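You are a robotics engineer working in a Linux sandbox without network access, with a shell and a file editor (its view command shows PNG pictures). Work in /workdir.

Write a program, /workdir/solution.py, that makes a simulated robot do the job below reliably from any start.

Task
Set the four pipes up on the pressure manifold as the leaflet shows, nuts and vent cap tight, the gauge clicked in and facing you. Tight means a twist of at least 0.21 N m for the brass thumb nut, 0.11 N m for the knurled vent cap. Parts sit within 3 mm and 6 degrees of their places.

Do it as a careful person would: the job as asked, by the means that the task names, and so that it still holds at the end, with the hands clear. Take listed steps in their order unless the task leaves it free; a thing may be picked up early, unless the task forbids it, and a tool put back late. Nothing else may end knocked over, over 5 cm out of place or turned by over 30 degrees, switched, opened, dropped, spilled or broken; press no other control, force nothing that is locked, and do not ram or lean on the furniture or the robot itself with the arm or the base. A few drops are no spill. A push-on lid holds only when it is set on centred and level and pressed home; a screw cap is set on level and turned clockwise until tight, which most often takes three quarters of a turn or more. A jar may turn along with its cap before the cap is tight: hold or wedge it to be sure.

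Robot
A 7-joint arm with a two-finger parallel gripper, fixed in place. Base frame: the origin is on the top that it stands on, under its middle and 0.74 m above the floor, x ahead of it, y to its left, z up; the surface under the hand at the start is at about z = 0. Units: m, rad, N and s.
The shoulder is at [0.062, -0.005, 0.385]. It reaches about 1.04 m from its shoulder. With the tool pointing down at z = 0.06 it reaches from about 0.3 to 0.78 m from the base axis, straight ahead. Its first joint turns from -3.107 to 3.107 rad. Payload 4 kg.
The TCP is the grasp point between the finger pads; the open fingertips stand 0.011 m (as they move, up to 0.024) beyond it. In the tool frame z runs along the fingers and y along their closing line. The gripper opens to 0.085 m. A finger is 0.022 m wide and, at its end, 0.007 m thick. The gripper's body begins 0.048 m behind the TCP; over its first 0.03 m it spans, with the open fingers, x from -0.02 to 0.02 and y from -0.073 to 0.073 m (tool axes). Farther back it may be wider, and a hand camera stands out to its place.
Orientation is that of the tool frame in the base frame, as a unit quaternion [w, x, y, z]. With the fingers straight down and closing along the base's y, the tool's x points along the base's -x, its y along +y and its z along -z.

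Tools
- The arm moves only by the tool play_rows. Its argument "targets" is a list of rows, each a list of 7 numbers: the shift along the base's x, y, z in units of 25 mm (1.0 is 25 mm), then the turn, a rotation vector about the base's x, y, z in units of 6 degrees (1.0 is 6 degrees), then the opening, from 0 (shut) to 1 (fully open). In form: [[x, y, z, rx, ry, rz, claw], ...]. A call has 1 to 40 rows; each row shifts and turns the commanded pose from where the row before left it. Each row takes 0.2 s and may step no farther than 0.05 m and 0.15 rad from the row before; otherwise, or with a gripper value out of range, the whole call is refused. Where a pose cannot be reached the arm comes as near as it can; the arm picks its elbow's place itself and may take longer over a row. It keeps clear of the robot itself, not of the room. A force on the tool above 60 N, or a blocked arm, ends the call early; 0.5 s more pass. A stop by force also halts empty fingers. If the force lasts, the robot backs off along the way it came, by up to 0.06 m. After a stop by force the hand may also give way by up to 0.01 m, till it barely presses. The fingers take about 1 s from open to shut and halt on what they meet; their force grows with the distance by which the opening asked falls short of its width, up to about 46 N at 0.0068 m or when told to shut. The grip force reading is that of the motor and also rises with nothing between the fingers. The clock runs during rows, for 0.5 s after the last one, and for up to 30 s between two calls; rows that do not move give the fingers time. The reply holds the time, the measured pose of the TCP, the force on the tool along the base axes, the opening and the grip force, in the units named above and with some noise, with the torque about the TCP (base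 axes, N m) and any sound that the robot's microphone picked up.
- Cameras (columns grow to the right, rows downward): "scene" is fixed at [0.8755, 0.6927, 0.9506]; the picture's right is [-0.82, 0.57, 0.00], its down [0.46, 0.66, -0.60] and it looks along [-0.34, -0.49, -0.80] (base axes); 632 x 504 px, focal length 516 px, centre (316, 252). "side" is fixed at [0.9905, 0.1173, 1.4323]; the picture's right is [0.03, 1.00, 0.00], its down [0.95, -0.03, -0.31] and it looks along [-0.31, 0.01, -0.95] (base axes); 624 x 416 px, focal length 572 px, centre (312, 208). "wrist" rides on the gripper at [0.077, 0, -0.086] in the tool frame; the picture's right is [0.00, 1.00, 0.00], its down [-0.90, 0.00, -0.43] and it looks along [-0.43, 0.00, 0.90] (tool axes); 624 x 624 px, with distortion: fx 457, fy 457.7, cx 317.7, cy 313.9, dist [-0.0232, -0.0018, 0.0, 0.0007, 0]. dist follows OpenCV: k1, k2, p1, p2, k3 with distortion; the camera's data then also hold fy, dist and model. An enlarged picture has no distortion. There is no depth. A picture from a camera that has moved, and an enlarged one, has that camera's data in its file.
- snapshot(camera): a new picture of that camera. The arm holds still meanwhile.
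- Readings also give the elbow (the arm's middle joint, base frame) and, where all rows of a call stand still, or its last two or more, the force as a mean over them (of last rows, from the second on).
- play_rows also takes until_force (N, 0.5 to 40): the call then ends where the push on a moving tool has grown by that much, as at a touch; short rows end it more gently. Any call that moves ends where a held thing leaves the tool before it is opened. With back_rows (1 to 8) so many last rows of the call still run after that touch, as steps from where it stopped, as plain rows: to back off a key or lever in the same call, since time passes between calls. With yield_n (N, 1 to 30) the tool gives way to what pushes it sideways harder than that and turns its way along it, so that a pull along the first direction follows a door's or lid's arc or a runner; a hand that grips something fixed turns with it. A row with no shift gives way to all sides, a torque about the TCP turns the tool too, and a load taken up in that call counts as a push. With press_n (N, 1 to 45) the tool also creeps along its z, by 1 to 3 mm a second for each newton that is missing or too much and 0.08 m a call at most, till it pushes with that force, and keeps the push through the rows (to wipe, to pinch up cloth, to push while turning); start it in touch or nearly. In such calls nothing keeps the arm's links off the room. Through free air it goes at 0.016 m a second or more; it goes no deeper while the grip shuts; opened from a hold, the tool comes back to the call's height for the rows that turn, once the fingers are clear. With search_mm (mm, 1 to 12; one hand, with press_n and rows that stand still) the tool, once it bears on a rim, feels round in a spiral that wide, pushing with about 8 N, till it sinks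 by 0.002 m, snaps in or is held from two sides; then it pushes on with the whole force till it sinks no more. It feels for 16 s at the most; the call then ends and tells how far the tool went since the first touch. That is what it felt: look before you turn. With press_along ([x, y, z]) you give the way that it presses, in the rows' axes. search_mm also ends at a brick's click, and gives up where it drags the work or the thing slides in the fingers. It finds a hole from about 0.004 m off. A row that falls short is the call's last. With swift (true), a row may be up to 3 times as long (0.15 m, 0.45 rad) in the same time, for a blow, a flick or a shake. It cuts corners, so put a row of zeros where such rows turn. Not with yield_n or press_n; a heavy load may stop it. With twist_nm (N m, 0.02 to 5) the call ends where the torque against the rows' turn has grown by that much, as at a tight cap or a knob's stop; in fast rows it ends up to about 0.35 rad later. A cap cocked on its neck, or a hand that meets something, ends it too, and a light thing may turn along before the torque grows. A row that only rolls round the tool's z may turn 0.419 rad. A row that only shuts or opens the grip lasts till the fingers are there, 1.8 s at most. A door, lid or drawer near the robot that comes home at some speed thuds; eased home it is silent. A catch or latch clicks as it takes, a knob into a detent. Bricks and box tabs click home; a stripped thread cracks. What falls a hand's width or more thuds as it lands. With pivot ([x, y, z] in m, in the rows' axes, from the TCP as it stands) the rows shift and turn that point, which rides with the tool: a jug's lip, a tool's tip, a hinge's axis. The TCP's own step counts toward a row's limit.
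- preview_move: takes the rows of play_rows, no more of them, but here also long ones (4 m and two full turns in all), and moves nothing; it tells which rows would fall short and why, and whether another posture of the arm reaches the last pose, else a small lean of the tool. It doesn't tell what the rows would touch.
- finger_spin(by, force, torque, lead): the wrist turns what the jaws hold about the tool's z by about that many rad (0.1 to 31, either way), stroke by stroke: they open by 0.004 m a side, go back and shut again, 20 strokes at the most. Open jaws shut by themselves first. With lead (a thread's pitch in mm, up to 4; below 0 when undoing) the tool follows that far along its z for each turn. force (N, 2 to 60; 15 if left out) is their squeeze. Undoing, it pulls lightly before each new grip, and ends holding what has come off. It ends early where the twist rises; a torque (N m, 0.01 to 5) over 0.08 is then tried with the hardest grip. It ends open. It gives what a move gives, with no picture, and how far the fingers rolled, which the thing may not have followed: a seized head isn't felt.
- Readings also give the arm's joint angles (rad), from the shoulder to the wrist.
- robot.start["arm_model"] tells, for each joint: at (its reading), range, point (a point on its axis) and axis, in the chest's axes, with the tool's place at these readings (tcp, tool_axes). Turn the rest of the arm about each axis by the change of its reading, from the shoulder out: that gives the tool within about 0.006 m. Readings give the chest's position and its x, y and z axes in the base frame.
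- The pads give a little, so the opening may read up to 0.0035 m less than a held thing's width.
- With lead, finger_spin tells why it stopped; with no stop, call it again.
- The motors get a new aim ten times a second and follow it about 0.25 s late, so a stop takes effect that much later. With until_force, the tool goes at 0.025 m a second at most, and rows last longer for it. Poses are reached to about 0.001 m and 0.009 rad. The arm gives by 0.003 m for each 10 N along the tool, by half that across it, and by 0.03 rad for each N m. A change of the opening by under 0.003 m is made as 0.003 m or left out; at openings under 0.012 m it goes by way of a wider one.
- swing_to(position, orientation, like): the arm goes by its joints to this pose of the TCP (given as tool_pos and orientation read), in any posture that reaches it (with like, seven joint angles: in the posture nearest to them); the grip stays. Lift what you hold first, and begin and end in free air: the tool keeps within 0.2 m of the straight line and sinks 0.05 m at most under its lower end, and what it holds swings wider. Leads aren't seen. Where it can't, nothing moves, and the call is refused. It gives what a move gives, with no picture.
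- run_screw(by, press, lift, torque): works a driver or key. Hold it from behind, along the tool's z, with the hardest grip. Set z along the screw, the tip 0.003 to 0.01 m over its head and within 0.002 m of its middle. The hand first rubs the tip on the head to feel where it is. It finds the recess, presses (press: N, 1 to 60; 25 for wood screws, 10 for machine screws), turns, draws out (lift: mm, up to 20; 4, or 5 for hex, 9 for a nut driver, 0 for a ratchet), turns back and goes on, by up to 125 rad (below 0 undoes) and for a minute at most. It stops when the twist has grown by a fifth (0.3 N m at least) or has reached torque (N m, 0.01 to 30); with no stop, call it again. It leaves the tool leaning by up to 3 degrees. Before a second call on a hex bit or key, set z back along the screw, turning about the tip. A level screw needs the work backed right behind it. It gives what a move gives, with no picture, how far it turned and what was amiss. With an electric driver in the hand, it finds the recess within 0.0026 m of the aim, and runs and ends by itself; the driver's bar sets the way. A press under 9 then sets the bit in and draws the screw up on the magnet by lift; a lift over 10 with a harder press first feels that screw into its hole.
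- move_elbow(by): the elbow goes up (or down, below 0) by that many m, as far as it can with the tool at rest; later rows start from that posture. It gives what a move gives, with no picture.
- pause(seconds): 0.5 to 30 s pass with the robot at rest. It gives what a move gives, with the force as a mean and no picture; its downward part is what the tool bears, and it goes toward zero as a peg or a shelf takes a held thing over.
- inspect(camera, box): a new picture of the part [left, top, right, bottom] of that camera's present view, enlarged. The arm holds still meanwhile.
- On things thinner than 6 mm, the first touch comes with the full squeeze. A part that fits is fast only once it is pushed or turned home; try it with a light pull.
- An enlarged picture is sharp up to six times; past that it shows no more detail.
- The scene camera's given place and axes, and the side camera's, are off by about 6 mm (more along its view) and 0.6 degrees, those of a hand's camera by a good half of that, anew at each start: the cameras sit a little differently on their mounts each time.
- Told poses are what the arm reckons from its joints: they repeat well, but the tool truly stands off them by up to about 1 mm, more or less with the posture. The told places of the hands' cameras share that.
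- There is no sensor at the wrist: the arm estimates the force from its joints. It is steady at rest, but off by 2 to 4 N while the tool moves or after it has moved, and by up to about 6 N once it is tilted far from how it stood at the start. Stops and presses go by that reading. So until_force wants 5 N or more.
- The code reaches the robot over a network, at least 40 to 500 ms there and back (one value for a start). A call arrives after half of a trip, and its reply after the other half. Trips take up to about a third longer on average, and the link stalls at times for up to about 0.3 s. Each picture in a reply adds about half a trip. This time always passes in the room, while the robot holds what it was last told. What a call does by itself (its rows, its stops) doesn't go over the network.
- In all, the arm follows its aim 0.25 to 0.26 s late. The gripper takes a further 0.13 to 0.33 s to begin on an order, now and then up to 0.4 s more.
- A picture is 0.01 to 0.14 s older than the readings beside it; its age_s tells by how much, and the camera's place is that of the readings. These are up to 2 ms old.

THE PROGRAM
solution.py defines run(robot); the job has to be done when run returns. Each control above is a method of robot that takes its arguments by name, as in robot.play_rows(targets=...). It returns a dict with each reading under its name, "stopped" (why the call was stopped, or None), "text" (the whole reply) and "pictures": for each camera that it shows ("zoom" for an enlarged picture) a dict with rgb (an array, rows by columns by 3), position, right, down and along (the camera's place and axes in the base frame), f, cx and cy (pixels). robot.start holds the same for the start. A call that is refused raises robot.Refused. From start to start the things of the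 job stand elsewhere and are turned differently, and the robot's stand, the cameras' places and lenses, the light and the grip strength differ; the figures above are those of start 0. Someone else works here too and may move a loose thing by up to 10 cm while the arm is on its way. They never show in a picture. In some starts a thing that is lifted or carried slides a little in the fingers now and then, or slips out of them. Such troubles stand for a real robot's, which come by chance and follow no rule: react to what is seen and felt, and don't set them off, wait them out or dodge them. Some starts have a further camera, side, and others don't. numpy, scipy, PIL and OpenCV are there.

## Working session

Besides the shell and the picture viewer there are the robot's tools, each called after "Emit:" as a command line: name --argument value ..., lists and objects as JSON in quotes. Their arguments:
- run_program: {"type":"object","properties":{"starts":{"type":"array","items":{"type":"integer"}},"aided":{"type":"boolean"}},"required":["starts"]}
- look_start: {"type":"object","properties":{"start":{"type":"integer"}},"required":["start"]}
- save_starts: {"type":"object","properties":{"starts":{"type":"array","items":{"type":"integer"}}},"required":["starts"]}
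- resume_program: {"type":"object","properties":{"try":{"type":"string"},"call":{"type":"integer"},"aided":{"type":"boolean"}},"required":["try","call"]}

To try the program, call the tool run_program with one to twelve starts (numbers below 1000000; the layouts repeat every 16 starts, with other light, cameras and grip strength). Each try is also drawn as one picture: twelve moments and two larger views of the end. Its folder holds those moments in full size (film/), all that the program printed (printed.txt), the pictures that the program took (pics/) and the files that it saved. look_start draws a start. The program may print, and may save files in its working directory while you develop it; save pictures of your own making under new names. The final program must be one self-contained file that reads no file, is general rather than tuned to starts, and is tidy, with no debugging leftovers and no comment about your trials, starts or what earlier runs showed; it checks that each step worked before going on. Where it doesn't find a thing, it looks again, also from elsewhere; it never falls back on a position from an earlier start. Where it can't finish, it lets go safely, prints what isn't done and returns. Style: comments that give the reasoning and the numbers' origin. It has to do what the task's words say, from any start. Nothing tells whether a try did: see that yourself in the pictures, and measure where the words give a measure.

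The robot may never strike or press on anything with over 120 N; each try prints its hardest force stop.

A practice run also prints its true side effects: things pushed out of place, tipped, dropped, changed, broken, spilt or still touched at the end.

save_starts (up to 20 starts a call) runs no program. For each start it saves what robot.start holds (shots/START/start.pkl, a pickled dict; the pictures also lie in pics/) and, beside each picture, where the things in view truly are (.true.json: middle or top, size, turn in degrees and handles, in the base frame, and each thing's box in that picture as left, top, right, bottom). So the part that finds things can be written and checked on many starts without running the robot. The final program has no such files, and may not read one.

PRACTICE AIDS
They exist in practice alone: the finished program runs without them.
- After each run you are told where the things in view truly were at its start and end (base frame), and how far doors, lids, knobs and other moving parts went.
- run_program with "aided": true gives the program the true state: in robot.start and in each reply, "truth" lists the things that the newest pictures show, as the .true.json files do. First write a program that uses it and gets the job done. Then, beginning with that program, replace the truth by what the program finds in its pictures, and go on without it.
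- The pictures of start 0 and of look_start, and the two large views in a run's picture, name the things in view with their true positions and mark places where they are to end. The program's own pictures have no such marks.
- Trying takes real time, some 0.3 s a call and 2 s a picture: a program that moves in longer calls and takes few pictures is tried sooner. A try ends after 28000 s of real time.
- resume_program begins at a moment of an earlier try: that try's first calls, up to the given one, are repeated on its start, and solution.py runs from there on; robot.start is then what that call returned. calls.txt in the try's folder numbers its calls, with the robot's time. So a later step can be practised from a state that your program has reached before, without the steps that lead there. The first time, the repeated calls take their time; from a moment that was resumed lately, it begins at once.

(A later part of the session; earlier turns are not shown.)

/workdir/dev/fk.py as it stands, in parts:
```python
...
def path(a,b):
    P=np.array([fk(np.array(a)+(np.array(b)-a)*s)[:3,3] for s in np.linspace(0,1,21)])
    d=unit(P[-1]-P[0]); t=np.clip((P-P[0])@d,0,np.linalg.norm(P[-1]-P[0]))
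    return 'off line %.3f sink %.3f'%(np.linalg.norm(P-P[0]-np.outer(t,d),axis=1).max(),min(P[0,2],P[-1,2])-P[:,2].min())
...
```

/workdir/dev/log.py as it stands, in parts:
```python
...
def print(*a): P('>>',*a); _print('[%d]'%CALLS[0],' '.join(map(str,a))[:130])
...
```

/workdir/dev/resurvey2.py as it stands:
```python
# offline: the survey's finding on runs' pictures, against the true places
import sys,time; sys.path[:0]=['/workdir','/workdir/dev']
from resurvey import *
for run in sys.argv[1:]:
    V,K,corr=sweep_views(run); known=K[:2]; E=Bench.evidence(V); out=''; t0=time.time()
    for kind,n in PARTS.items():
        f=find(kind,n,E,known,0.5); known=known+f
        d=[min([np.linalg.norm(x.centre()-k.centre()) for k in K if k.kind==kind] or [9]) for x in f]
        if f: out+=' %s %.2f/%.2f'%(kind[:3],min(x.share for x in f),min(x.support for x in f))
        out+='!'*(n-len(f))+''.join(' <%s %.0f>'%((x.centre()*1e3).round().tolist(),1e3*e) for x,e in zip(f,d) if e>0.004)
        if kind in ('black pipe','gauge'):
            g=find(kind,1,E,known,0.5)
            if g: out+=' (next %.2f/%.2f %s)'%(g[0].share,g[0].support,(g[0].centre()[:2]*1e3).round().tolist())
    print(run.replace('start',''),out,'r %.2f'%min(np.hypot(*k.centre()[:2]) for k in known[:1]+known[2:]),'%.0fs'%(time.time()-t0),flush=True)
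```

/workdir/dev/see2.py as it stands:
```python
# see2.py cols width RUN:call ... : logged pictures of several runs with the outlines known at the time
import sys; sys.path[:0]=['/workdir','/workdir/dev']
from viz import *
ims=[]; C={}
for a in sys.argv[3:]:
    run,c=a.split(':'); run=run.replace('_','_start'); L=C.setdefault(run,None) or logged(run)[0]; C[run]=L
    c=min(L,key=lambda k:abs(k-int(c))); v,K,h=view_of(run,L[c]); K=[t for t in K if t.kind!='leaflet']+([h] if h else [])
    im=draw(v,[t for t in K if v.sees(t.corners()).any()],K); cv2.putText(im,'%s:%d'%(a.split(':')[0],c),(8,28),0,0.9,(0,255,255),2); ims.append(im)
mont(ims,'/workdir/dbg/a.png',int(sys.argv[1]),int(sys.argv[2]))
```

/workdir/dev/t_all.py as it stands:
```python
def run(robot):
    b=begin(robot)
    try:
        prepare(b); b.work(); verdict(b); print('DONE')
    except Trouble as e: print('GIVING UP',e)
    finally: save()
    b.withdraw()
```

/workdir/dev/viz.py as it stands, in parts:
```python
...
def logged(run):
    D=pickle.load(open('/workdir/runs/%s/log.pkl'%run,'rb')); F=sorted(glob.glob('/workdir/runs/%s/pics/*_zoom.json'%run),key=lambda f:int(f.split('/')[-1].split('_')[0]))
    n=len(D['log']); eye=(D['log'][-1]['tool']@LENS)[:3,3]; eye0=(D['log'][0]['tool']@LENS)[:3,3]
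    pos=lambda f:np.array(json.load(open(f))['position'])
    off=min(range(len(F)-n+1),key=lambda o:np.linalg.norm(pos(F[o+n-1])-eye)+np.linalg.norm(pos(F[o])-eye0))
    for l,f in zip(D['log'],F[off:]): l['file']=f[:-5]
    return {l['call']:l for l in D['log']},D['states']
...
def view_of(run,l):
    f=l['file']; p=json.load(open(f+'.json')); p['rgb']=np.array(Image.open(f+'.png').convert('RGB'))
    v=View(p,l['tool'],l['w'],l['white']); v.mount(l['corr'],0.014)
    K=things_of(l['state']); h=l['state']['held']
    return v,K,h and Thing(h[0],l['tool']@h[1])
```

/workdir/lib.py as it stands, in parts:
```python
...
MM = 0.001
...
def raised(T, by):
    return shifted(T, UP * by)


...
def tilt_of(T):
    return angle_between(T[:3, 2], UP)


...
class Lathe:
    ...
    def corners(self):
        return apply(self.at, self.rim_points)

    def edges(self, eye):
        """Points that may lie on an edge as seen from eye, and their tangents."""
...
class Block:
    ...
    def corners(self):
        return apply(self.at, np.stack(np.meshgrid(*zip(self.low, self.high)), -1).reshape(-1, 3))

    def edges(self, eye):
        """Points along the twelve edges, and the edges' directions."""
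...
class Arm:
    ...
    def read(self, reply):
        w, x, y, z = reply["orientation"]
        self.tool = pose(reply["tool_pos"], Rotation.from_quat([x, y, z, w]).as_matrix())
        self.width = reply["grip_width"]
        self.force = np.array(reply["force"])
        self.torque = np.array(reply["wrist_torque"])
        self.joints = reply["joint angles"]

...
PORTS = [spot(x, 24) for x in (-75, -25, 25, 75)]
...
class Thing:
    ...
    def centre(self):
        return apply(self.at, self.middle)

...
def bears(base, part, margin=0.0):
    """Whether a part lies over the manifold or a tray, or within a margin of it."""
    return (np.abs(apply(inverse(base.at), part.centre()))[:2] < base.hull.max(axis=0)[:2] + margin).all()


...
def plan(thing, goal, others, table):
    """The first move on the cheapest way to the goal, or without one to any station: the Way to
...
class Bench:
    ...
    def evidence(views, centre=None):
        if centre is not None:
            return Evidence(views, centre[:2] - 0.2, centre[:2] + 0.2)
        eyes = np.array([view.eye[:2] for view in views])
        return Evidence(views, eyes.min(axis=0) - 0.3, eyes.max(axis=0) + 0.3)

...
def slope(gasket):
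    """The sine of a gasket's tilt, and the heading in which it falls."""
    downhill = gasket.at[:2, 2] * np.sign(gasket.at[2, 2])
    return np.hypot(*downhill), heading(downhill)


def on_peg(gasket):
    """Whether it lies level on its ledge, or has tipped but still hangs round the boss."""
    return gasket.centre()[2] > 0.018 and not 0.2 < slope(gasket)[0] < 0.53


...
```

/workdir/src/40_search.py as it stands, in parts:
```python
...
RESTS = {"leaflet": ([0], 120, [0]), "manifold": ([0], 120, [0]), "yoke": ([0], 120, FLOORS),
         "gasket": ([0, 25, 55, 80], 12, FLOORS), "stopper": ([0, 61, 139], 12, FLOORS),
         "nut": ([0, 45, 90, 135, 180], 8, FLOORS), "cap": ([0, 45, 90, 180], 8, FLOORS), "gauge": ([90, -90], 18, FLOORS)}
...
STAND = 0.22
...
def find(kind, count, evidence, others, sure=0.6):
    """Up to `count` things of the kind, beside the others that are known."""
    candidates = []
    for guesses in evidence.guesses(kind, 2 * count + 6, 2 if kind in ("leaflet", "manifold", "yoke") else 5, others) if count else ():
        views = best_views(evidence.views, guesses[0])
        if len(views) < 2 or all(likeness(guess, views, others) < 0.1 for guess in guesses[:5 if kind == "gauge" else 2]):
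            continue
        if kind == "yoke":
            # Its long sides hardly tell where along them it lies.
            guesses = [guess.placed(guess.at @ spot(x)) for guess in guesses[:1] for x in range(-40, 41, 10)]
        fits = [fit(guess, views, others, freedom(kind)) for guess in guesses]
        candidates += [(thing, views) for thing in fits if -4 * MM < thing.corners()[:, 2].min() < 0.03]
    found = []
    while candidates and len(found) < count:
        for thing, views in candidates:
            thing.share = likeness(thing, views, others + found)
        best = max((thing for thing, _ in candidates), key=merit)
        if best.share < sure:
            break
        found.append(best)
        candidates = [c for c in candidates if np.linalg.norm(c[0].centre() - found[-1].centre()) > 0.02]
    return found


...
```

```bash
cd /workdir && python - <<'E'
p='/workdir/src/40_search.py'; s=open(p).read()
s=s.replace('''        candidates += [(thing, views) for thing in fits if -4 * MM < thing.corners()[:, 2].min() < 0.03]
''','''        # Any deep shadow fills a black thing's silhouette, but it doesn't have its edges.
        fits = [thing for thing in fits if thing.support > 0.3 or "black" not in thing.colours]
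        candidates += [(thing, views) for thing in fits if -4 * MM < thing.corners()[:, 2].min() < 0.03]
''')
open(p,'w').write(s)
E
python build.py dev/t_all.py
python - <<'E'
import sys; sys.path[:0]=['/workdir','/workdir/dev']
from viz import *
run='043_start7'; L,S=logged(run); cs=[c for c in L if 369<=c<=383]; print(cs)
V=[view_of(run,L[c])[0] for c in cs]; K=view_of(run,L[cs[-1]])[1]
g=min((t for t in K if t.kind=='gasket'),key=lambda t:t.centre()[2]); O=[t for t in K if t is not g and t.kind!='black pipe']
f=find('gasket',1,Bench.evidence(V,g.centre()),O,0.5)
for t in f:
    print(t.centre()*1e3,np.degrees(tilt_of(t.at)),t.share,t.support,on_peg(t),bears(K[0],t))
    mv=plan(t,raised(K[0].at@PORTS[0],0.043),O,np.array(L[cs[-1]]['state']['table'])); print(mv and (np.degrees(tilt_of(mv[0].tool)),mv[0].opening,mv[2]))
E
```

```text
[372, 376, 380, 383]
[549.26583043  42.85883632  16.76290246] 62.81057327941585 0.9605560551960313 0.7218467917698371 False False
(np.float64(147.18904858371798), 0.019700000000000002, True)
```

```bash
cd /workdir && python - <<'E'
p='/workdir/src/65_gasket.py'; s=open(p).read()
s=s.replace('''    """Whether it lies level on its ledge, or has tipped but still hangs round the boss."""
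    return gasket.centre()[2] > 0.018 and not 0.2 < slope(gasket)[0] < 0.53
''','''    """Whether it lies level on its ledge, or has tipped by 32 to 46 degrees and still hangs round the boss."""
    tilt = slope(gasket)[0]
    return gasket.centre()[2] > 0.018 and (tilt < 0.2 or 0.53 < tilt < 0.72)
''')
open(p,'w').write(s)
E
python build.py dev/t_all.py && python -m pyflakes lib.py 2>/dev/null | head; cp -r src dbg/src_044
```

```text
(no output)
```

Emit:
run_program --starts '[50,51,52,53,54,55,58,59,61,62,63,64]' --aided true

```text
start 50: the program ran to its end; ended at 2165 s after 1237 calls; force stops 0; side effects: none; picture: runs/044_start50/film.png
truly, at the start (base frame, m): pressure manifold middle [0.523, 0.17, 0.077], turned 135.0 degrees; flat gasket middle [0.771, 0.085, 0.022], turned 135.0 degrees; blue test pipe middle [0.848, 0.053, 0.053], turned -16.0 degrees; brass stopper middle [0.722, 0.203, 0.02], turned 117.0 degrees; flat gasket middle [0.721, 0.036, 0.022], turned 135.0 degrees; green test pipe middle [0.947, -0.126, 0.045], turned 154.0 degrees; brass stopper middle [0.774, -0.017, 0.028], turned 135.0 degrees; flat gasket middle [0.672, -0.014, 0.022], turned 135.0 degrees; black test pipe middle [0.646, 0.265, 0.045], turned -41.0 degrees; brass stopper middle [0.747, -0.081, 0.028], turned 48.0 degrees; flat gasket middle [0.622, -0.063, 0.022], turned 135.0 degrees; yellow test pipe middle [0.752, -0.254, 0.045], turned 140.0 degrees; brass stopper middle [0.85, -0.226, 0.02], turned -167.0 degrees; clamp yoke middle [0.347, 0.359, 0.025], turned -135.0 degrees; brass thumb nut middle [0.514, 0.324, 0.008], turned -20.0 degrees; brass thumb nut middle [0.297, 0.446, 0.017], turned -171.0 degrees
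truly, at the end (base frame, m): pressure manifold middle [0.523, 0.17, 0.077], turned 135.0 degrees; flat gasket middle [0.488, 0.17, 0.023], turned 9.0 degrees; blue test pipe middle [0.559, 0.1, 0.07], turned -61.0 degrees; brass stopper middle [0.559, 0.1, 0.122], turned 83.0 degrees; flat gasket middle [0.453, 0.206, 0.023], turned -173.0 degrees; green test pipe middle [0.524, 0.135, 0.07], turned 67.0 degrees; brass stopper middle [0.453, 0.206, 0.122], turned 100.0 degrees; flat gasket middle [0.525, 0.135, 0.023], turned 120.0 degrees; black test pipe middle [0.489, 0.17, 0.07], turned -96.0 degrees; brass stopper middle [0.489, 0.17, 0.122], turned -8.0 degrees; flat gasket middle [0.56, 0.1, 0.023], turned 156.0 degrees; yellow test pipe middle [0.453, 0.206, 0.07], turned -76.0 degrees; brass stopper middle [0.525, 0.135, 0.122], turned 146.0 degrees; clamp yoke middle [0.507, 0.153, 0.134], turned 135.0 degrees; brass thumb nut middle [0.59, 0.069, 0.147], turned -109.0 degrees; brass thumb nut middle [0.423, 0.236, 0.147], turned 180.0 degrees
[172] gasket on port 1: the arm stopped: stopped in row 5: the held thing left the tool; the commanded pose is now the measured one; try
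[1185] gauge: the gauge doesn't click in; trying again.
[1236] DONE

start 51: the program ran to its end; ended at 2271 s after 1366 calls; force stops 0; side effects: none; picture: runs/044_start51/film.png
truly, at the start (base frame, m): pressure manifold middle [0.53, 0.113, 0.077], turned 137.0 degrees; flat gasket middle [0.771, 0.014, 0.022], turned 135.0 degrees; blue test pipe middle [0.958, -0.115, 0.045], turned -52.0 degrees; brass stopper middle [0.695, -0.356, 0.02], turned -4.0 degrees; flat gasket middle [0.721, -0.035, 0.022], turned 135.0 degrees; green test pipe middle [0.932, -0.169, 0.045], turned -9.0 degrees; brass stopper middle [0.774, -0.088, 0.028], turned 135.0 degrees; flat gasket middle [0.672, -0.085, 0.022], turned 135.0 degrees; black test pipe middle [0.721, 0.089, 0.045], turned -149.0 degrees; brass stopper middle [0.725, -0.138, 0.028], turned 135.0 degrees; flat gasket middle [0.622, -0.134, 0.022], turned 135.0 degrees; yellow test pipe middle [0.797, -0.343, 0.045], turned -37.0 degrees; brass stopper middle [0.623, 0.151, 0.02], turned 46.0 degrees; clamp yoke middle [0.358, 0.288, 0.025], turned -133.0 degrees; brass thumb nut middle [0.375, 0.482, 0.012], turned 68.0 degrees; brass thumb nut middle [0.3, 0.398, 0.016], turned 175.0 degrees
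truly, at the end (base frame, m): pressure manifold middle [0.529, 0.113, 0.077], turned 137.0 degrees; flat gasket middle [0.568, 0.044, 0.023], turned 123.0 degrees; blue test pipe middle [0.568, 0.044, 0.07], turned -117.0 degrees; brass stopper middle [0.532, 0.078, 0.122], turned -22.0 degrees; flat gasket middle [0.495, 0.113, 0.023], turned -64.0 degrees; green test pipe middle [0.532, 0.078, 0.07], turned -114.0 degrees; brass stopper middle [0.459, 0.147, 0.122], turned 93.0 degrees; flat gasket middle [0.458, 0.146, 0.023], turned -150.0 degrees; black test pipe middle [0.495, 0.113, 0.07], turned 179.0 degrees; brass stopper middle [0.495, 0.113, 0.122], turned 104.0 degrees; flat gasket middle [0.531, 0.079, 0.023], turned 66.0 degrees; yellow test pipe middle [0.459, 0.147, 0.07], turned 120.0 degrees; brass stopper middle [0.568, 0.044, 0.122], turned -5.0 degrees; clamp yoke middle [0.513, 0.096, 0.134], turned 137.0 degrees; brass thumb nut middle [0.599, 0.015, 0.147], turned -7.0 degrees; brass thumb nut middle [0.427, 0.176, 0.147], turned 108.0 degrees
[214] gasket on port 2: the arm stopped: stopped in row 5: the held thing left the tool; the commanded pose is now the measured one; try
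[1220] gauge: the gauge met something on its way down; trying again.
[1237] gauge: the gauge doesn't click in; trying again.
[1365] DONE

start 52: the program ran to its end; ended at 2405 s after 1386 calls; force stops 0; side effects: none; picture: runs/044_start52/film.png
truly, at the start (base frame, m): pressure manifold middle [0.525, 0.227, 0.077], turned 87.0 degrees; flat gasket middle [0.605, -0.035, 0.022], turned 90.0 degrees; blue test pipe middle [0.359, -0.212, 0.053], turned 87.0 degrees; brass stopper middle [0.653, 0.18, 0.02], turned -59.0 degrees; flat gasket middle [0.535, -0.035, 0.022], turned 90.0 degrees; green test pipe middle [0.57, 0.042, 0.045], turned 158.0 degrees; brass stopper middle [0.516, -0.095, 0.028], turned -117.0 degrees; flat gasket middle [0.465, -0.035, 0.022], turned 90.0 degrees; black test pipe middle [0.56, -0.288, 0.045], turned -92.0 degrees; brass stopper middle [0.453, -0.158, 0.028], turned 109.0 degrees; flat gasket middle [0.395, -0.035, 0.022], turned 90.0 degrees; yellow test pipe middle [0.304, -0.23, 0.045], turned -174.0 degrees; brass stopper middle [0.41, -0.273, 0.016], turned -26.0 degrees; clamp yoke middle [0.5, 0.445, 0.025], turned -180.0 degrees; brass thumb nut middle [0.335, 0.534, 0.008], turned -131.0 degrees; brass thumb nut middle [0.54, 0.497, 0.016], turned -71.0 degrees
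truly, at the end (base frame, m): pressure manifold middle [0.525, 0.227, 0.077], turned 87.0 degrees; flat gasket middle [0.498, 0.153, 0.023], turned 83.0 degrees; blue test pipe middle [0.498, 0.153, 0.07], turned -16.0 degrees; brass stopper middle [0.5, 0.204, 0.122], turned -2.0 degrees; flat gasket middle [0.505, 0.304, 0.023], turned 150.0 degrees; green test pipe middle [0.5, 0.203, 0.07], turned -137.0 degrees; brass stopper middle [0.505, 0.303, 0.122], turned -58.0 degrees; flat gasket middle [0.503, 0.254, 0.023], turned -68.0 degrees; black test pipe middle [0.503, 0.253, 0.07], turned 3.0 degrees; brass stopper middle [0.503, 0.253, 0.122], turned -147.0 degrees; flat gasket middle [0.501, 0.203, 0.023], turned 109.0 degrees; yellow test pipe middle [0.505, 0.303, 0.07], turned -3.0 degrees; brass stopper middle [0.499, 0.154, 0.122], turned -29.0 degrees; clamp yoke middle [0.501, 0.228, 0.134], turned -93.0 degrees; brass thumb nut middle [0.496, 0.11, 0.147], turned 152.0 degrees; brass thumb nut middle [0.507, 0.346, 0.147], turned -106.0 degrees
[378] gasket on port 4: the gasket is no longer where it was; trying again.
[1249] gauge: the gauge met something on its way down; trying again.
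[1264] gauge: the gauge needs a new grip; trying again.
[1385] DONE

start 53: the program ran to its end; ended at 2289 s after 1374 calls; force stops 0; side effects: none; picture: runs/044_start53/film.png
truly, at the start (base frame, m): pressure manifold middle [0.518, 0.199, 0.077], turned 131.0 degrees; flat gasket middle [0.771, 0.085, 0.022], turned 135.0 degrees; blue test pipe middle [0.63, 0.249, 0.045], turned -146.0 degrees; brass stopper middle [0.919, -0.17, 0.02], turned -35.0 degrees; flat gasket middle [0.721, 0.036, 0.022], turned 135.0 degrees; green test pipe middle [0.95, -0.118, 0.045], turned 58.0 degrees; brass stopper middle [0.774, -0.017, 0.028], turned 135.0 degrees; flat gasket middle [0.672, -0.014, 0.022], turned 135.0 degrees; black test pipe middle [0.68, -0.257, 0.015], turned 135.0 degrees; brass stopper middle [0.724, -0.096, 0.028], turned 173.0 degrees; flat gasket middle [0.622, -0.063, 0.022], turned 135.0 degrees; yellow test pipe middle [0.817, -0.239, 0.045], turned -116.0 degrees; brass stopper middle [0.636, -0.206, 0.02], turned -40.0 degrees; clamp yoke middle [0.339, 0.359, 0.025], turned -139.0 degrees; brass thumb nut middle [0.39, 0.19, 0.008], turned 40.0 degrees; brass thumb nut middle [0.307, 0.456, 0.016], turned 131.0 degrees
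truly, at the end (base frame, m): pressure manifold middle [0.518, 0.198, 0.077], turned 131.0 degrees; flat gasket middle [0.549, 0.126, 0.023], turned 165.0 degrees; blue test pipe middle [0.549, 0.127, 0.07], turned 162.0 degrees; brass stopper middle [0.549, 0.127, 0.122], turned 108.0 degrees; flat gasket middle [0.45, 0.239, 0.023], turned -151.0 degrees; green test pipe middle [0.516, 0.164, 0.07], turned 110.0 degrees; brass stopper middle [0.45, 0.239, 0.122], turned 106.0 degrees; flat gasket middle [0.483, 0.201, 0.023], turned -78.0 degrees; black test pipe middle [0.483, 0.202, 0.07], turned 147.0 degrees; brass stopper middle [0.483, 0.202, 0.122], turned 158.0 degrees; flat gasket middle [0.516, 0.164, 0.023], turned 110.0 degrees; yellow test pipe middle [0.451, 0.239, 0.07], turned 35.0 degrees; brass stopper middle [0.516, 0.164, 0.122], turned -52.0 degrees; clamp yoke middle [0.499, 0.183, 0.134], turned 131.0 degrees; brass thumb nut middle [0.577, 0.094, 0.147], turned 95.0 degrees; brass thumb nut middle [0.422, 0.271, 0.147], turned 115.0 degrees
[417] gasket on port 4: the gasket is no longer where it was; trying again.
[593] yellow pipe on port 4: the arm stopped: stopped in row 10: the held thing left the tool; the commanded pose is now the measured on
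[655] stopper on port 1: the stopper is no longer where it was; trying again.
[810] stopper on port 3: the arm stopped: stopped in row 14: the held thing left the tool; the commanded pose is now the measured one; t
[1373] DONE

start 54: the program ran to its end; ended at 2375 s after 1179 calls; force stops 0; side effects: none; picture: runs/044_start54/film.png
truly, at the start (base frame, m): pressure manifold middle [0.484, 0.042, 0.077], turned 131.0 degrees; flat gasket middle [0.709, -0.054, 0.022], turned 136.0 degrees; blue test pipe middle [0.568, -0.338, 0.045], turned 21.0 degrees; brass stopper middle [0.763, -0.106, 0.028], turned 136.0 degrees; flat gasket middle [0.661, -0.105, 0.022], turned 136.0 degrees; green test pipe middle [0.623, -0.436, 0.045], turned 152.0 degrees; brass stopper middle [0.715, -0.156, 0.028], turned 136.0 degrees; flat gasket middle [0.612, -0.155, 0.022], turned 136.0 degrees; black test pipe middle [0.633, -0.315, 0.053], turned 36.0 degrees; brass stopper middle [0.672, -0.196, 0.028], turned -76.0 degrees; flat gasket middle [0.564, -0.206, 0.022], turned 136.0 degrees; yellow test pipe middle [0.622, 0.054, 0.045], turned -128.0 degrees; brass stopper middle [0.901, -0.223, 0.02], turned -102.0 degrees; clamp yoke middle [0.286, 0.228, 0.025], turned -133.0 degrees; brass thumb nut middle [0.459, 0.234, 0.008], turned 112.0 degrees; brass thumb nut middle [0.243, 0.321, 0.016], turned 137.0 degrees
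truly, at the end (base frame, m): pressure manifold middle [0.484, 0.042, 0.077], turned 131.0 degrees; flat gasket middle [0.482, 0.007, 0.023], turned 108.0 degrees; blue test pipe middle [0.516, -0.03, 0.07], turned 26.0 degrees; brass stopper middle [0.483, 0.007, 0.122], turned 97.0 degrees; flat gasket middle [0.449, 0.045, 0.023], turned -165.0 degrees; green test pipe middle [0.483, 0.007, 0.07], turned 166.0 degrees; brass stopper middle [0.45, 0.044, 0.122], turned 84.0 degrees; flat gasket middle [0.417, 0.083, 0.023], turned -120.0 degrees; black test pipe middle [0.449, 0.045, 0.07], turned 40.0 degrees; brass stopper middle [0.417, 0.083, 0.122], turned -93.0 degrees; flat gasket middle [0.515, -0.03, 0.023], turned 79.0 degrees; yellow test pipe middle [0.417, 0.082, 0.07], turned -166.0 degrees; brass stopper middle [0.516, -0.029, 0.122], turned -172.0 degrees; clamp yoke middle [0.466, 0.027, 0.134], turned 131.0 degrees; brass thumb nut middle [0.544, -0.063, 0.147], turned 8.0 degrees; brass thumb nut middle [0.388, 0.115, 0.147], turned 101.0 degrees
[1075] gauge: the arm doesn't reach; trying again.
[1088] gauge: the gauge needs a new grip; trying again.
[1178] DONE

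start 55: the program ran to its end; ended at 2415 s after 1486 calls; force stops 0; side effects: none; picture: runs/044_start55/film.png
truly, at the start (base frame, m): pressure manifold middle [0.49, 0.05, 0.077], turned 90.0 degrees; flat gasket middle [0.605, -0.185, 0.022], turned 90.0 degrees; blue test pipe middle [0.674, -0.368, 0.045], turned -54.0 degrees; brass stopper middle [0.501, -0.405, 0.019], turned 178.0 degrees; flat gasket middle [0.535, -0.185, 0.022], turned 90.0 degrees; green test pipe middle [0.509, -0.12, 0.045], turned -107.0 degrees; brass stopper middle [0.535, -0.26, 0.028], turned 90.0 degrees; flat gasket middle [0.465, -0.185, 0.022], turned 90.0 degrees; black test pipe middle [0.642, 0.085, 0.045], turned 120.0 degrees; brass stopper middle [0.463, -0.276, 0.028], turned 169.0 degrees; flat gasket middle [0.395, -0.185, 0.022], turned 90.0 degrees; yellow test pipe middle [0.619, -0.069, 0.045], turned -89.0 degrees; brass stopper middle [0.445, -0.449, 0.02], turned -108.0 degrees; clamp yoke middle [0.528, 0.302, 0.025], turned -176.0 degrees; brass thumb nut middle [0.633, 0.369, 0.016], turned -137.0 degrees; brass thumb nut middle [0.521, 0.364, 0.016], turned -117.0 degrees
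truly, at the end (base frame, m): pressure manifold middle [0.49, 0.05, 0.077], turned 90.0 degrees; flat gasket middle [0.466, -0.025, 0.023], turned 60.0 degrees; blue test pipe middle [0.466, -0.025, 0.07], turned -110.0 degrees; brass stopper middle [0.466, 0.125, 0.122], turned -98.0 degrees; flat gasket middle [0.466, 0.125, 0.023], turned 175.0 degrees; green test pipe middle [0.466, 0.025, 0.07], turned -157.0 degrees; brass stopper middle [0.467, 0.025, 0.122], turned -163.0 degrees; flat gasket middle [0.466, 0.075, 0.023], turned -37.0 degrees; black test pipe middle [0.466, 0.075, 0.07], turned 180.0 degrees; brass stopper middle [0.467, -0.024, 0.122], turned 150.0 degrees; flat gasket middle [0.466, 0.025, 0.023], turned 102.0 degrees; yellow test pipe middle [0.466, 0.125, 0.07], turned -8.0 degrees; brass stopper middle [0.467, 0.075, 0.122], turned 26.0 degrees; clamp yoke middle [0.466, 0.049, 0.134], turned -90.0 degrees; brass thumb nut middle [0.466, -0.068, 0.147], turned 63.0 degrees; brass thumb nut middle [0.466, 0.168, 0.147], turned 164.0 degrees
[622] stopper on port 3: the arm stopped: stopped in row 5: the held thing left the tool; the commanded pose is now the measured one; tr
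[644] stopper on port 3: the stopper is no longer where it was; trying again.
[1307] gauge: the gauge doesn't click in; trying again.
[1333] gauge: there is no room to grip the gauge; trying again.
[1349] gauge: there is no room to grip the gauge; trying again.
[1366] gauge: there is no room to grip the gauge; trying again.
[1382] gauge: there is no room to grip the gauge; trying again.
[1398] gauge: there is no room to grip the gauge; trying again.
[1485] DONE

start 58: the program ran to its end; ended at 2489 s after 1348 calls; force stops 0; side effects: none; picture: runs/044_start58/film.png
truly, at the start (base frame, m): pressure manifold middle [0.504, 0.065, 0.077], turned 94.0 degrees; flat gasket middle [0.605, -0.185, 0.022], turned 90.0 degrees; blue test pipe middle [0.357, -0.431, 0.045], turned 136.0 degrees; brass stopper middle [0.6, -0.465, 0.02], turned 165.0 degrees; flat gasket middle [0.535, -0.185, 0.022], turned 90.0 degrees; green test pipe middle [0.513, -0.41, 0.045], turned -93.0 degrees; brass stopper middle [0.535, -0.26, 0.028], turned 90.0 degrees; flat gasket middle [0.465, -0.185, 0.022], turned 90.0 degrees; black test pipe middle [0.423, -0.338, 0.053], turned 120.0 degrees; brass stopper middle [0.442, -0.248, 0.028], turned 110.0 degrees; flat gasket middle [0.395, -0.185, 0.022], turned 90.0 degrees; yellow test pipe middle [0.608, -0.057, 0.045], turned 125.0 degrees; brass stopper middle [0.687, -0.329, 0.02], turned 109.0 degrees; clamp yoke middle [0.53, 0.315, 0.025], turned -168.0 degrees; brass thumb nut middle [0.632, 0.033, 0.008], turned -169.0 degrees; brass thumb nut middle [0.549, 0.416, 0.016], turned 102.0 degrees
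truly, at the end (base frame, m): pressure manifold middle [0.505, 0.065, 0.077], turned 94.0 degrees; flat gasket middle [0.483, 0.039, 0.023], turned 82.0 degrees; blue test pipe middle [0.486, -0.011, 0.07], turned 127.0 degrees; brass stopper middle [0.482, 0.039, 0.122], turned -81.0 degrees; flat gasket middle [0.479, 0.089, 0.023], turned 170.0 degrees; green test pipe middle [0.482, 0.039, 0.07], turned 18.0 degrees; brass stopper middle [0.479, 0.089, 0.122], turned -158.0 degrees; flat gasket middle [0.476, 0.138, 0.023], turned 109.0 degrees; black test pipe middle [0.479, 0.089, 0.07], turned -126.0 degrees; brass stopper middle [0.476, 0.138, 0.122], turned -132.0 degrees; flat gasket middle [0.485, -0.011, 0.023], turned 113.0 degrees; yellow test pipe middle [0.476, 0.139, 0.07], turned -151.0 degrees; brass stopper middle [0.486, -0.011, 0.122], turned 82.0 degrees; clamp yoke middle [0.481, 0.063, 0.134], turned -87.0 degrees; brass thumb nut middle [0.488, -0.054, 0.147], turned 124.0 degrees; brass thumb nut middle [0.473, 0.182, 0.147], turned 86.0 degrees
[288] gasket on port 3: the arm stopped: stopped in row 5: the held thing left the tool; the commanded pose is now the measured one; try
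[381] gasket on port 4: the arm stopped: stopped in row 10: the held thing left the tool; the commanded pose is now the measured one; tr
[1256] gauge: the gauge doesn't click in; trying again.
[1347] DONE

start 59: the program ran to its end; ended at 1602 s after 1038 calls; force stops 0; side effects: none; picture: runs/044_start59/film.png
truly, at the start (base frame, m): pressure manifold middle [0.49, 0.15, 0.077], turned 90.0 degrees; flat gasket middle [0.605, -0.085, 0.022], turned 90.0 degrees; blue test pipe middle [0.311, -0.238, 0.045], turned -115.0 degrees; brass stopper middle [0.627, 0.123, 0.02], turned 165.0 degrees; flat gasket middle [0.535, -0.085, 0.022], turned 90.0 degrees; green test pipe middle [0.348, -0.329, 0.045], turned -6.0 degrees; brass stopper middle [0.535, -0.16, 0.028], turned 90.0 degrees; flat gasket middle [0.465, -0.085, 0.022], turned 90.0 degrees; black test pipe middle [0.601, 0.054, 0.045], turned 73.0 degrees; brass stopper middle [0.465, -0.16, 0.028], turned 90.0 degrees; flat gasket middle [0.395, -0.085, 0.022], turned 90.0 degrees; yellow test pipe middle [0.495, -0.321, 0.015], turned 27.0 degrees; brass stopper middle [0.455, -0.382, 0.02], turned 101.0 degrees; clamp yoke middle [0.493, 0.376, 0.025], turned 172.0 degrees; brass thumb nut middle [0.562, 0.526, 0.016], turned -29.0 degrees; brass thumb nut middle [0.545, 0.464, 0.016], turned 82.0 degrees
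truly, at the end (base frame, m): pressure manifold middle [0.49, 0.15, 0.077], turned 90.0 degrees; flat gasket middle [0.466, 0.125, 0.023], turned 94.0 degrees; blue test pipe middle [0.466, 0.075, 0.07], turned -6.0 degrees; brass stopper middle [0.466, 0.125, 0.123], turned -125.0 degrees; flat gasket middle [0.466, 0.225, 0.023], turned -107.0 degrees; green test pipe middle [0.466, 0.125, 0.07], turned 113.0 degrees; brass stopper middle [0.466, 0.175, 0.122], turned -176.0 degrees; flat gasket middle [0.466, 0.175, 0.023], turned -85.0 degrees; black test pipe middle [0.466, 0.175, 0.07], turned 141.0 degrees; brass stopper middle [0.466, 0.225, 0.123], turned -166.0 degrees; flat gasket middle [0.466, 0.075, 0.023], turned 103.0 degrees; yellow test pipe middle [0.466, 0.225, 0.07], turned 17.0 degrees; brass stopper middle [0.466, 0.075, 0.122], turned -152.0 degrees; clamp yoke middle [0.465, 0.149, 0.134], turned -90.0 degrees; brass thumb nut middle [0.466, 0.268, 0.154], turned -74.0 degrees; brass thumb nut middle [0.466, 0.032, 0.147], turned 160.0 degrees
[851] right nut, and both nuts tight: the nut isn't on its thread; trying again.
[871] right nut, and both nuts tight: the nut isn't on its thread; trying again.
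[891] right nut, and both nuts tight: the nut isn't on its thread; trying again.
[912] right nut, and both nuts tight: the nut isn't on its thread; trying again.
[933] right nut, and both nuts tight: the nut isn't on its thread; trying again.
[954] right nut, and both nuts tight: the nut isn't on its thread; trying again.
[975] right nut, and both nuts tight: the nut isn't on its thread; trying again.
[996] right nut, and both nuts tight: the nut isn't on its thread; trying again.
[1017] right nut, and both nuts tight: the nut isn't on its thread; trying again.
[1037] GIVING UP the nut isn't on its thread

start 61: the program ran to its end; ended at 2023 s after 1227 calls; force stops 1, the hardest at 60 N; side effects: none; picture: runs/044_start61/film.png
truly, at the start (base frame, m): pressure manifold middle [0.506, 0.133, 0.077], turned 92.0 degrees; flat gasket middle [0.605, -0.135, 0.022], turned 90.0 degrees; blue test pipe middle [0.39, -0.219, 0.053], turned -114.0 degrees; brass stopper middle [0.635, -0.185, 0.028], turned 93.0 degrees; flat gasket middle [0.535, -0.135, 0.022], turned 90.0 degrees; green test pipe middle [0.517, -0.407, 0.045], turned -76.0 degrees; brass stopper middle [0.535, -0.21, 0.028], turned 90.0 degrees; flat gasket middle [0.465, -0.135, 0.022], turned 90.0 degrees; black test pipe middle [0.637, 0.084, 0.045], turned -109.0 degrees; brass stopper middle [0.503, -0.265, 0.028], turned 96.0 degrees; flat gasket middle [0.395, -0.135, 0.022], turned 90.0 degrees; yellow test pipe middle [0.353, -0.378, 0.045], turned -140.0 degrees; brass stopper middle [0.598, -0.04, 0.02], turned 97.0 degrees; clamp yoke middle [0.5, 0.345, 0.025], turned 180.0 degrees; brass thumb nut middle [0.48, 0.522, 0.013], turned 6.0 degrees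; brass thumb nut middle [0.535, 0.404, 0.016], turned -49.0 degrees
truly, at the end (base frame, m): pressure manifold middle [0.506, 0.133, 0.077], turned 92.0 degrees; flat gasket middle [0.479, 0.208, 0.023], turned -3.0 degrees; blue test pipe middle [0.485, 0.058, 0.07], turned -8.0 degrees; brass stopper middle [0.483, 0.107, 0.122], turned -170.0 degrees; flat gasket middle [0.481, 0.157, 0.023], turned 175.0 degrees; green test pipe middle [0.483, 0.107, 0.07], turned 34.0 degrees; brass stopper middle [0.481, 0.157, 0.122], turned 144.0 degrees; flat gasket middle [0.483, 0.108, 0.023], turned 112.0 degrees; black test pipe middle [0.481, 0.158, 0.07], turned -41.0 degrees; brass stopper middle [0.479, 0.206, 0.122], turned -173.0 degrees; flat gasket middle [0.484, 0.058, 0.023], turned -51.0 degrees; yellow test pipe middle [0.479, 0.207, 0.07], turned -18.0 degrees; brass stopper middle [0.485, 0.058, 0.122], turned 163.0 degrees; clamp yoke middle [0.483, 0.132, 0.134], turned -88.0 degrees; brass thumb nut middle [0.478, 0.25, 0.147], turned 38.0 degrees; brass thumb nut middle [0.487, 0.015, 0.147], turned 153.0 degrees
[1226] DONE

start 62: the program ran to its end; ended at 1591 s after 1031 calls; force stops 0; side effects: none; picture: runs/044_start62/film.png
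truly, at the start (base frame, m): pressure manifold middle [0.543, -0.219, 0.077], turned -139.0 degrees; flat gasket middle [0.438, -0.417, 0.022], turned 45.0 degrees; blue test pipe middle [0.121, -0.304, 0.045], turned -179.0 degrees; brass stopper middle [0.215, -0.566, 0.02], turned -73.0 degrees; flat gasket middle [0.389, -0.368, 0.022], turned 45.0 degrees; green test pipe middle [0.239, -0.335, 0.053], turned 156.0 degrees; brass stopper middle [0.322, -0.445, 0.028], turned -108.0 degrees; flat gasket middle [0.339, -0.318, 0.022], turned 45.0 degrees; black test pipe middle [0.095, -0.417, 0.045], turned 147.0 degrees; brass stopper middle [0.286, -0.371, 0.028], turned 45.0 degrees; flat gasket middle [0.29, -0.269, 0.022], turned 45.0 degrees; yellow test pipe middle [0.159, -0.519, 0.045], turned 146.0 degrees; brass stopper middle [0.37, -0.578, 0.02], turned -170.0 degrees; clamp yoke middle [0.68, -0.05, 0.025], turned 136.0 degrees; brass thumb nut middle [0.864, 0.025, 0.011], turned 144.0 degrees; brass thumb nut middle [0.734, -0.021, 0.016], turned 69.0 degrees
truly, at the end (base frame, m): pressure manifold middle [0.543, -0.219, 0.077], turned -139.0 degrees; flat gasket middle [0.616, -0.188, 0.023], turned -117.0 degrees; blue test pipe middle [0.616, -0.188, 0.07], turned 147.0 degrees; brass stopper middle [0.616, -0.187, 0.122], turned 13.0 degrees; flat gasket middle [0.578, -0.221, 0.023], turned -65.0 degrees; green test pipe middle [0.578, -0.22, 0.07], turned -116.0 degrees; brass stopper middle [0.579, -0.22, 0.122], turned -30.0 degrees; flat gasket middle [0.503, -0.286, 0.023], turned 48.0 degrees; black test pipe middle [0.541, -0.253, 0.07], turned -111.0 degrees; brass stopper middle [0.54, -0.253, 0.122], turned 135.0 degrees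; flat gasket middle [0.541, -0.253, 0.023], turned -15.0 degrees; yellow test pipe middle [0.503, -0.286, 0.07], turned -114.0 degrees; brass stopper middle [0.503, -0.286, 0.122], turned -81.0 degrees; clamp yoke middle [0.559, -0.238, 0.134], turned -139.0 degrees; brass thumb nut middle [0.648, -0.16, 0.154], turned 180.0 degrees; brass thumb nut middle [0.734, -0.021, 0.016], turned 69.0 degrees
[300] gasket on port 3: the arm stopped: stopped in row 5: the held thing left the tool; the commanded pose is now the measured one; try
[448] gasket on port 4: the gasket is no longer where it was; trying again.
[837] left nut: the nut isn't on its thread; trying again.
[859] left nut: the nut isn't on its thread; trying again.
[881] left nut: the nut isn't on its thread; trying again.
[902] left nut: the nut isn't on its thread; trying again.
[923] left nut: the nut isn't on its thread; trying again.
[944] left nut: the nut isn't on its thread; trying again.
[966] left nut: the nut isn't on its thread; trying again.
[987] left nut: the nut isn't on its thread; trying again.
[1009] left nut: the nut isn't on its thread; trying again.
[1030] GIVING UP the nut isn't on its thread

start 63: the program ran to its end; ended at 2134 s after 1289 calls; force stops 0; side effects: none; picture: runs/044_start63/film.png
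truly, at the start (base frame, m): pressure manifold middle [0.508, 0.245, 0.077], turned 89.0 degrees; flat gasket middle [0.605, 0.015, 0.022], turned 90.0 degrees; blue test pipe middle [0.68, -0.09, 0.045], turned 14.0 degrees; brass stopper middle [0.311, -0.109, 0.02], turned -146.0 degrees; flat gasket middle [0.535, 0.015, 0.022], turned 90.0 degrees; green test pipe middle [0.439, -0.051, 0.053], turned -1.0 degrees; brass stopper middle [0.546, -0.049, 0.028], turned 29.0 degrees; flat gasket middle [0.465, 0.015, 0.022], turned 90.0 degrees; black test pipe middle [0.462, -0.214, 0.045], turned 108.0 degrees; brass stopper middle [0.475, -0.107, 0.028], turned 104.0 degrees; flat gasket middle [0.395, 0.015, 0.022], turned 90.0 degrees; yellow test pipe middle [0.646, -0.211, 0.045], turned -168.0 degrees; brass stopper middle [0.636, 0.115, 0.02], turned -38.0 degrees; clamp yoke middle [0.5, 0.495, 0.025], turned 180.0 degrees; brass thumb nut middle [0.618, 0.298, 0.008], turned 168.0 degrees; brass thumb nut middle [0.539, 0.59, 0.016], turned 90.0 degrees
truly, at the end (base frame, m): pressure manifold middle [0.508, 0.245, 0.077], turned 89.0 degrees; flat gasket middle [0.484, 0.22, 0.023], turned 85.0 degrees; blue test pipe middle [0.483, 0.17, 0.07], turned 80.0 degrees; brass stopper middle [0.483, 0.17, 0.122], turned -68.0 degrees; flat gasket middle [0.486, 0.32, 0.023], turned 142.0 degrees; green test pipe middle [0.484, 0.221, 0.07], turned 79.0 degrees; brass stopper middle [0.485, 0.32, 0.122], turned 102.0 degrees; flat gasket middle [0.485, 0.27, 0.023], turned -66.0 degrees; black test pipe middle [0.485, 0.27, 0.07], turned -160.0 degrees; brass stopper middle [0.485, 0.27, 0.122], turned -165.0 degrees; flat gasket middle [0.482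, 0.171, 0.023], turned 126.0 degrees; yellow test pipe middle [0.486, 0.32, 0.07], turned -77.0 degrees; brass stopper middle [0.484, 0.221, 0.122], turned 29.0 degrees; clamp yoke middle [0.484, 0.245, 0.134], turned -91.0 degrees; brass thumb nut middle [0.481, 0.127, 0.147], turned 69.0 degrees; brass thumb nut middle [0.487, 0.363, 0.147], turned 86.0 degrees
[556] stopper on port 1: the stopper is no longer where it was; trying again.
[1288] DONE

start 64: the program ran to its end; ended at 2480 s after 1475 calls; force stops 0; side effects: none; picture: runs/044_start64/film.png
truly, at the start (base frame, m): pressure manifold middle [0.507, 0.24, 0.077], turned 90.0 degrees; flat gasket middle [0.605, 0.015, 0.022], turned 90.0 degrees; blue test pipe middle [0.41, -0.096, 0.053], turned 16.0 degrees; brass stopper middle [0.648, -0.236, 0.02], turned 160.0 degrees; flat gasket middle [0.535, 0.015, 0.022], turned 90.0 degrees; green test pipe middle [0.429, -0.226, 0.045], turned 55.0 degrees; brass stopper middle [0.535, -0.06, 0.028], turned 90.0 degrees; flat gasket middle [0.465, 0.015, 0.022], turned 90.0 degrees; black test pipe middle [0.514, -0.256, 0.045], turned 76.0 degrees; brass stopper middle [0.473, -0.11, 0.028], turned 39.0 degrees; flat gasket middle [0.395, 0.015, 0.022], turned 90.0 degrees; yellow test pipe middle [0.289, -0.096, 0.015], turned 92.0 degrees; brass stopper middle [0.616, 0.118, 0.02], turned -135.0 degrees; clamp yoke middle [0.526, 0.494, 0.025], turned -178.0 degrees; brass thumb nut middle [0.534, 0.412, 0.008], turned -18.0 degrees; brass thumb nut middle [0.53, 0.545, 0.016], turned -176.0 degrees
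truly, at the end (base frame, m): pressure manifold middle [0.507, 0.239, 0.077], turned 90.0 degrees; flat gasket middle [0.484, 0.265, 0.023], turned -86.0 degrees; blue test pipe middle [0.483, 0.165, 0.07], turned 90.0 degrees; brass stopper middle [0.483, 0.165, 0.122], turned -120.0 degrees; flat gasket middle [0.484, 0.314, 0.023], turned -106.0 degrees; green test pipe middle [0.483, 0.214, 0.07], turned 152.0 degrees; brass stopper middle [0.484, 0.314, 0.122], turned -178.0 degrees; flat gasket middle [0.483, 0.214, 0.023], turned 132.0 degrees; black test pipe middle [0.483, 0.264, 0.07], turned 172.0 degrees; brass stopper middle [0.483, 0.264, 0.122], turned 132.0 degrees; flat gasket middle [0.483, 0.165, 0.023], turned 139.0 degrees; yellow test pipe middle [0.484, 0.314, 0.07], turned -37.0 degrees; brass stopper middle [0.482, 0.215, 0.122], turned -67.0 degrees; clamp yoke middle [0.483, 0.239, 0.134], turned -90.0 degrees; brass thumb nut middle [0.483, 0.122, 0.147], turned -147.0 degrees; brass thumb nut middle [0.484, 0.358, 0.147], turned 134.0 degrees
[989] right nut, and both nuts tight: the arm stopped: stopped in row 5: the held thing left the tool; the commanded pose is now the mea
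[1382] gauge: the gauge doesn't click in; trying again.
[1474] DONE
```

```bash
cd /workdir; grep -B7 -A6 -m1 "isn't on its thread" runs/044_start59/dev.txt | cut -c1-150; grep -B7 -A6 -m1 "isn't on its thread" runs/044_start62/dev.txt | cut -c1-150; grep -h "sight nut" runs/044_*/dev.txt | grep -o "sup 0.[0-9]" | sort | uniq -c;  python dev/see2.py 4 450 044_59:850 044_59:851 044_59:870 044_59:871 044_62:836 044_62:837 044_62:858 044_62:859
```

```text
[820 1307s] examined nut [561.6, 526.0, 16.1] tilt 0.1 err [-0.4, -0.0, 0.1] tilt 0
[820 1307s]   plan nut lean 15 gap 7.0 > lean 15 goal
[834 1327s]   in hand nut w 29.2 moved [0.2, 0.2, 0.1] [0.0, 0.2, 0.0] sup 0.80
[839 1335s]   in hand nut w 29.2 moved [-0.1, 0.1, 0.1] [-0.0, 0.1, -0.0] sup 0.79
[840 1335s]   track manifold [-0.4, -0.7] -0.02 sup 0.48
[850 1353s]   track manifold [0.4, -0.0] 0.03 sup 0.40
[851 1353s]   sight nut None
[851 1353s] >> right nut, and both nuts tight: the nut isn't on its thread; trying again.
[851 1353s] RECOVER held None w 39.2 tool [464.0, 268.0, 207.0]
[859 1364s]   track manifold [-0.0, 0.2] 0.04 sup 0.42
[859 1364s] reviewed; undone ['right nut, and both nuts tight']
[867 1373s]   track manifold [-0.1, -0.4] -0.04 sup 0.41
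[867 1373s] examined nut [465.5, 268.0, 153.9] tilt 0.8 err [-0.5, -0.0, -0.1] tilt 0
[870 1379s]   track manifold [0.0, -0.0] 0.02 sup 0.41
[811 1263s] examined nut [367.8, -436.8, 16.3] tilt 1.9 err [-0.2, -0.8, 0.3] tilt 0
[811 1263s]   plan nut lean 2 gap 7.0 > lean 0 goal
[821 1279s]   in hand nut w 29.2 moved [-0.3, -0.1, 0.4] [0.0, -0.9, 0.0] sup 0.87
[825 1286s]   in hand nut w 29.2 moved [-0.3, 0.8, -0.2] [0.1, -0.9, 0.0] sup 0.82
[826 1286s]   track manifold [-0.3, 0.6] -0.13 sup 0.49
[836 1302s]   track manifold [-0.2, 0.0] 0.11 sup 0.53
[837 1302s]   sight nut None
[837 1302s] >> left nut: the nut isn't on its thread; trying again.
[837 1302s] RECOVER held None w 38.4 tool [648.0, -161.0, 208.0]
[845 1316s]   track manifold [-0.1, 0.1] 0.01 sup 0.53
[845 1316s] reviewed; undone ['left nut']
[854 1326s]   track manifold [0.3, -0.1] -0.03 sup 0.53
[854 1326s] examined nut [648.5, -161.1, 153.6] tilt 1.2 err [0.5, -1.1, -0.4] tilt 0
[858 1334s]   track manifold [-0.1, 0.1] 0.06 sup 0.54
    105 sup 0.8
      5 sup 0.9
```

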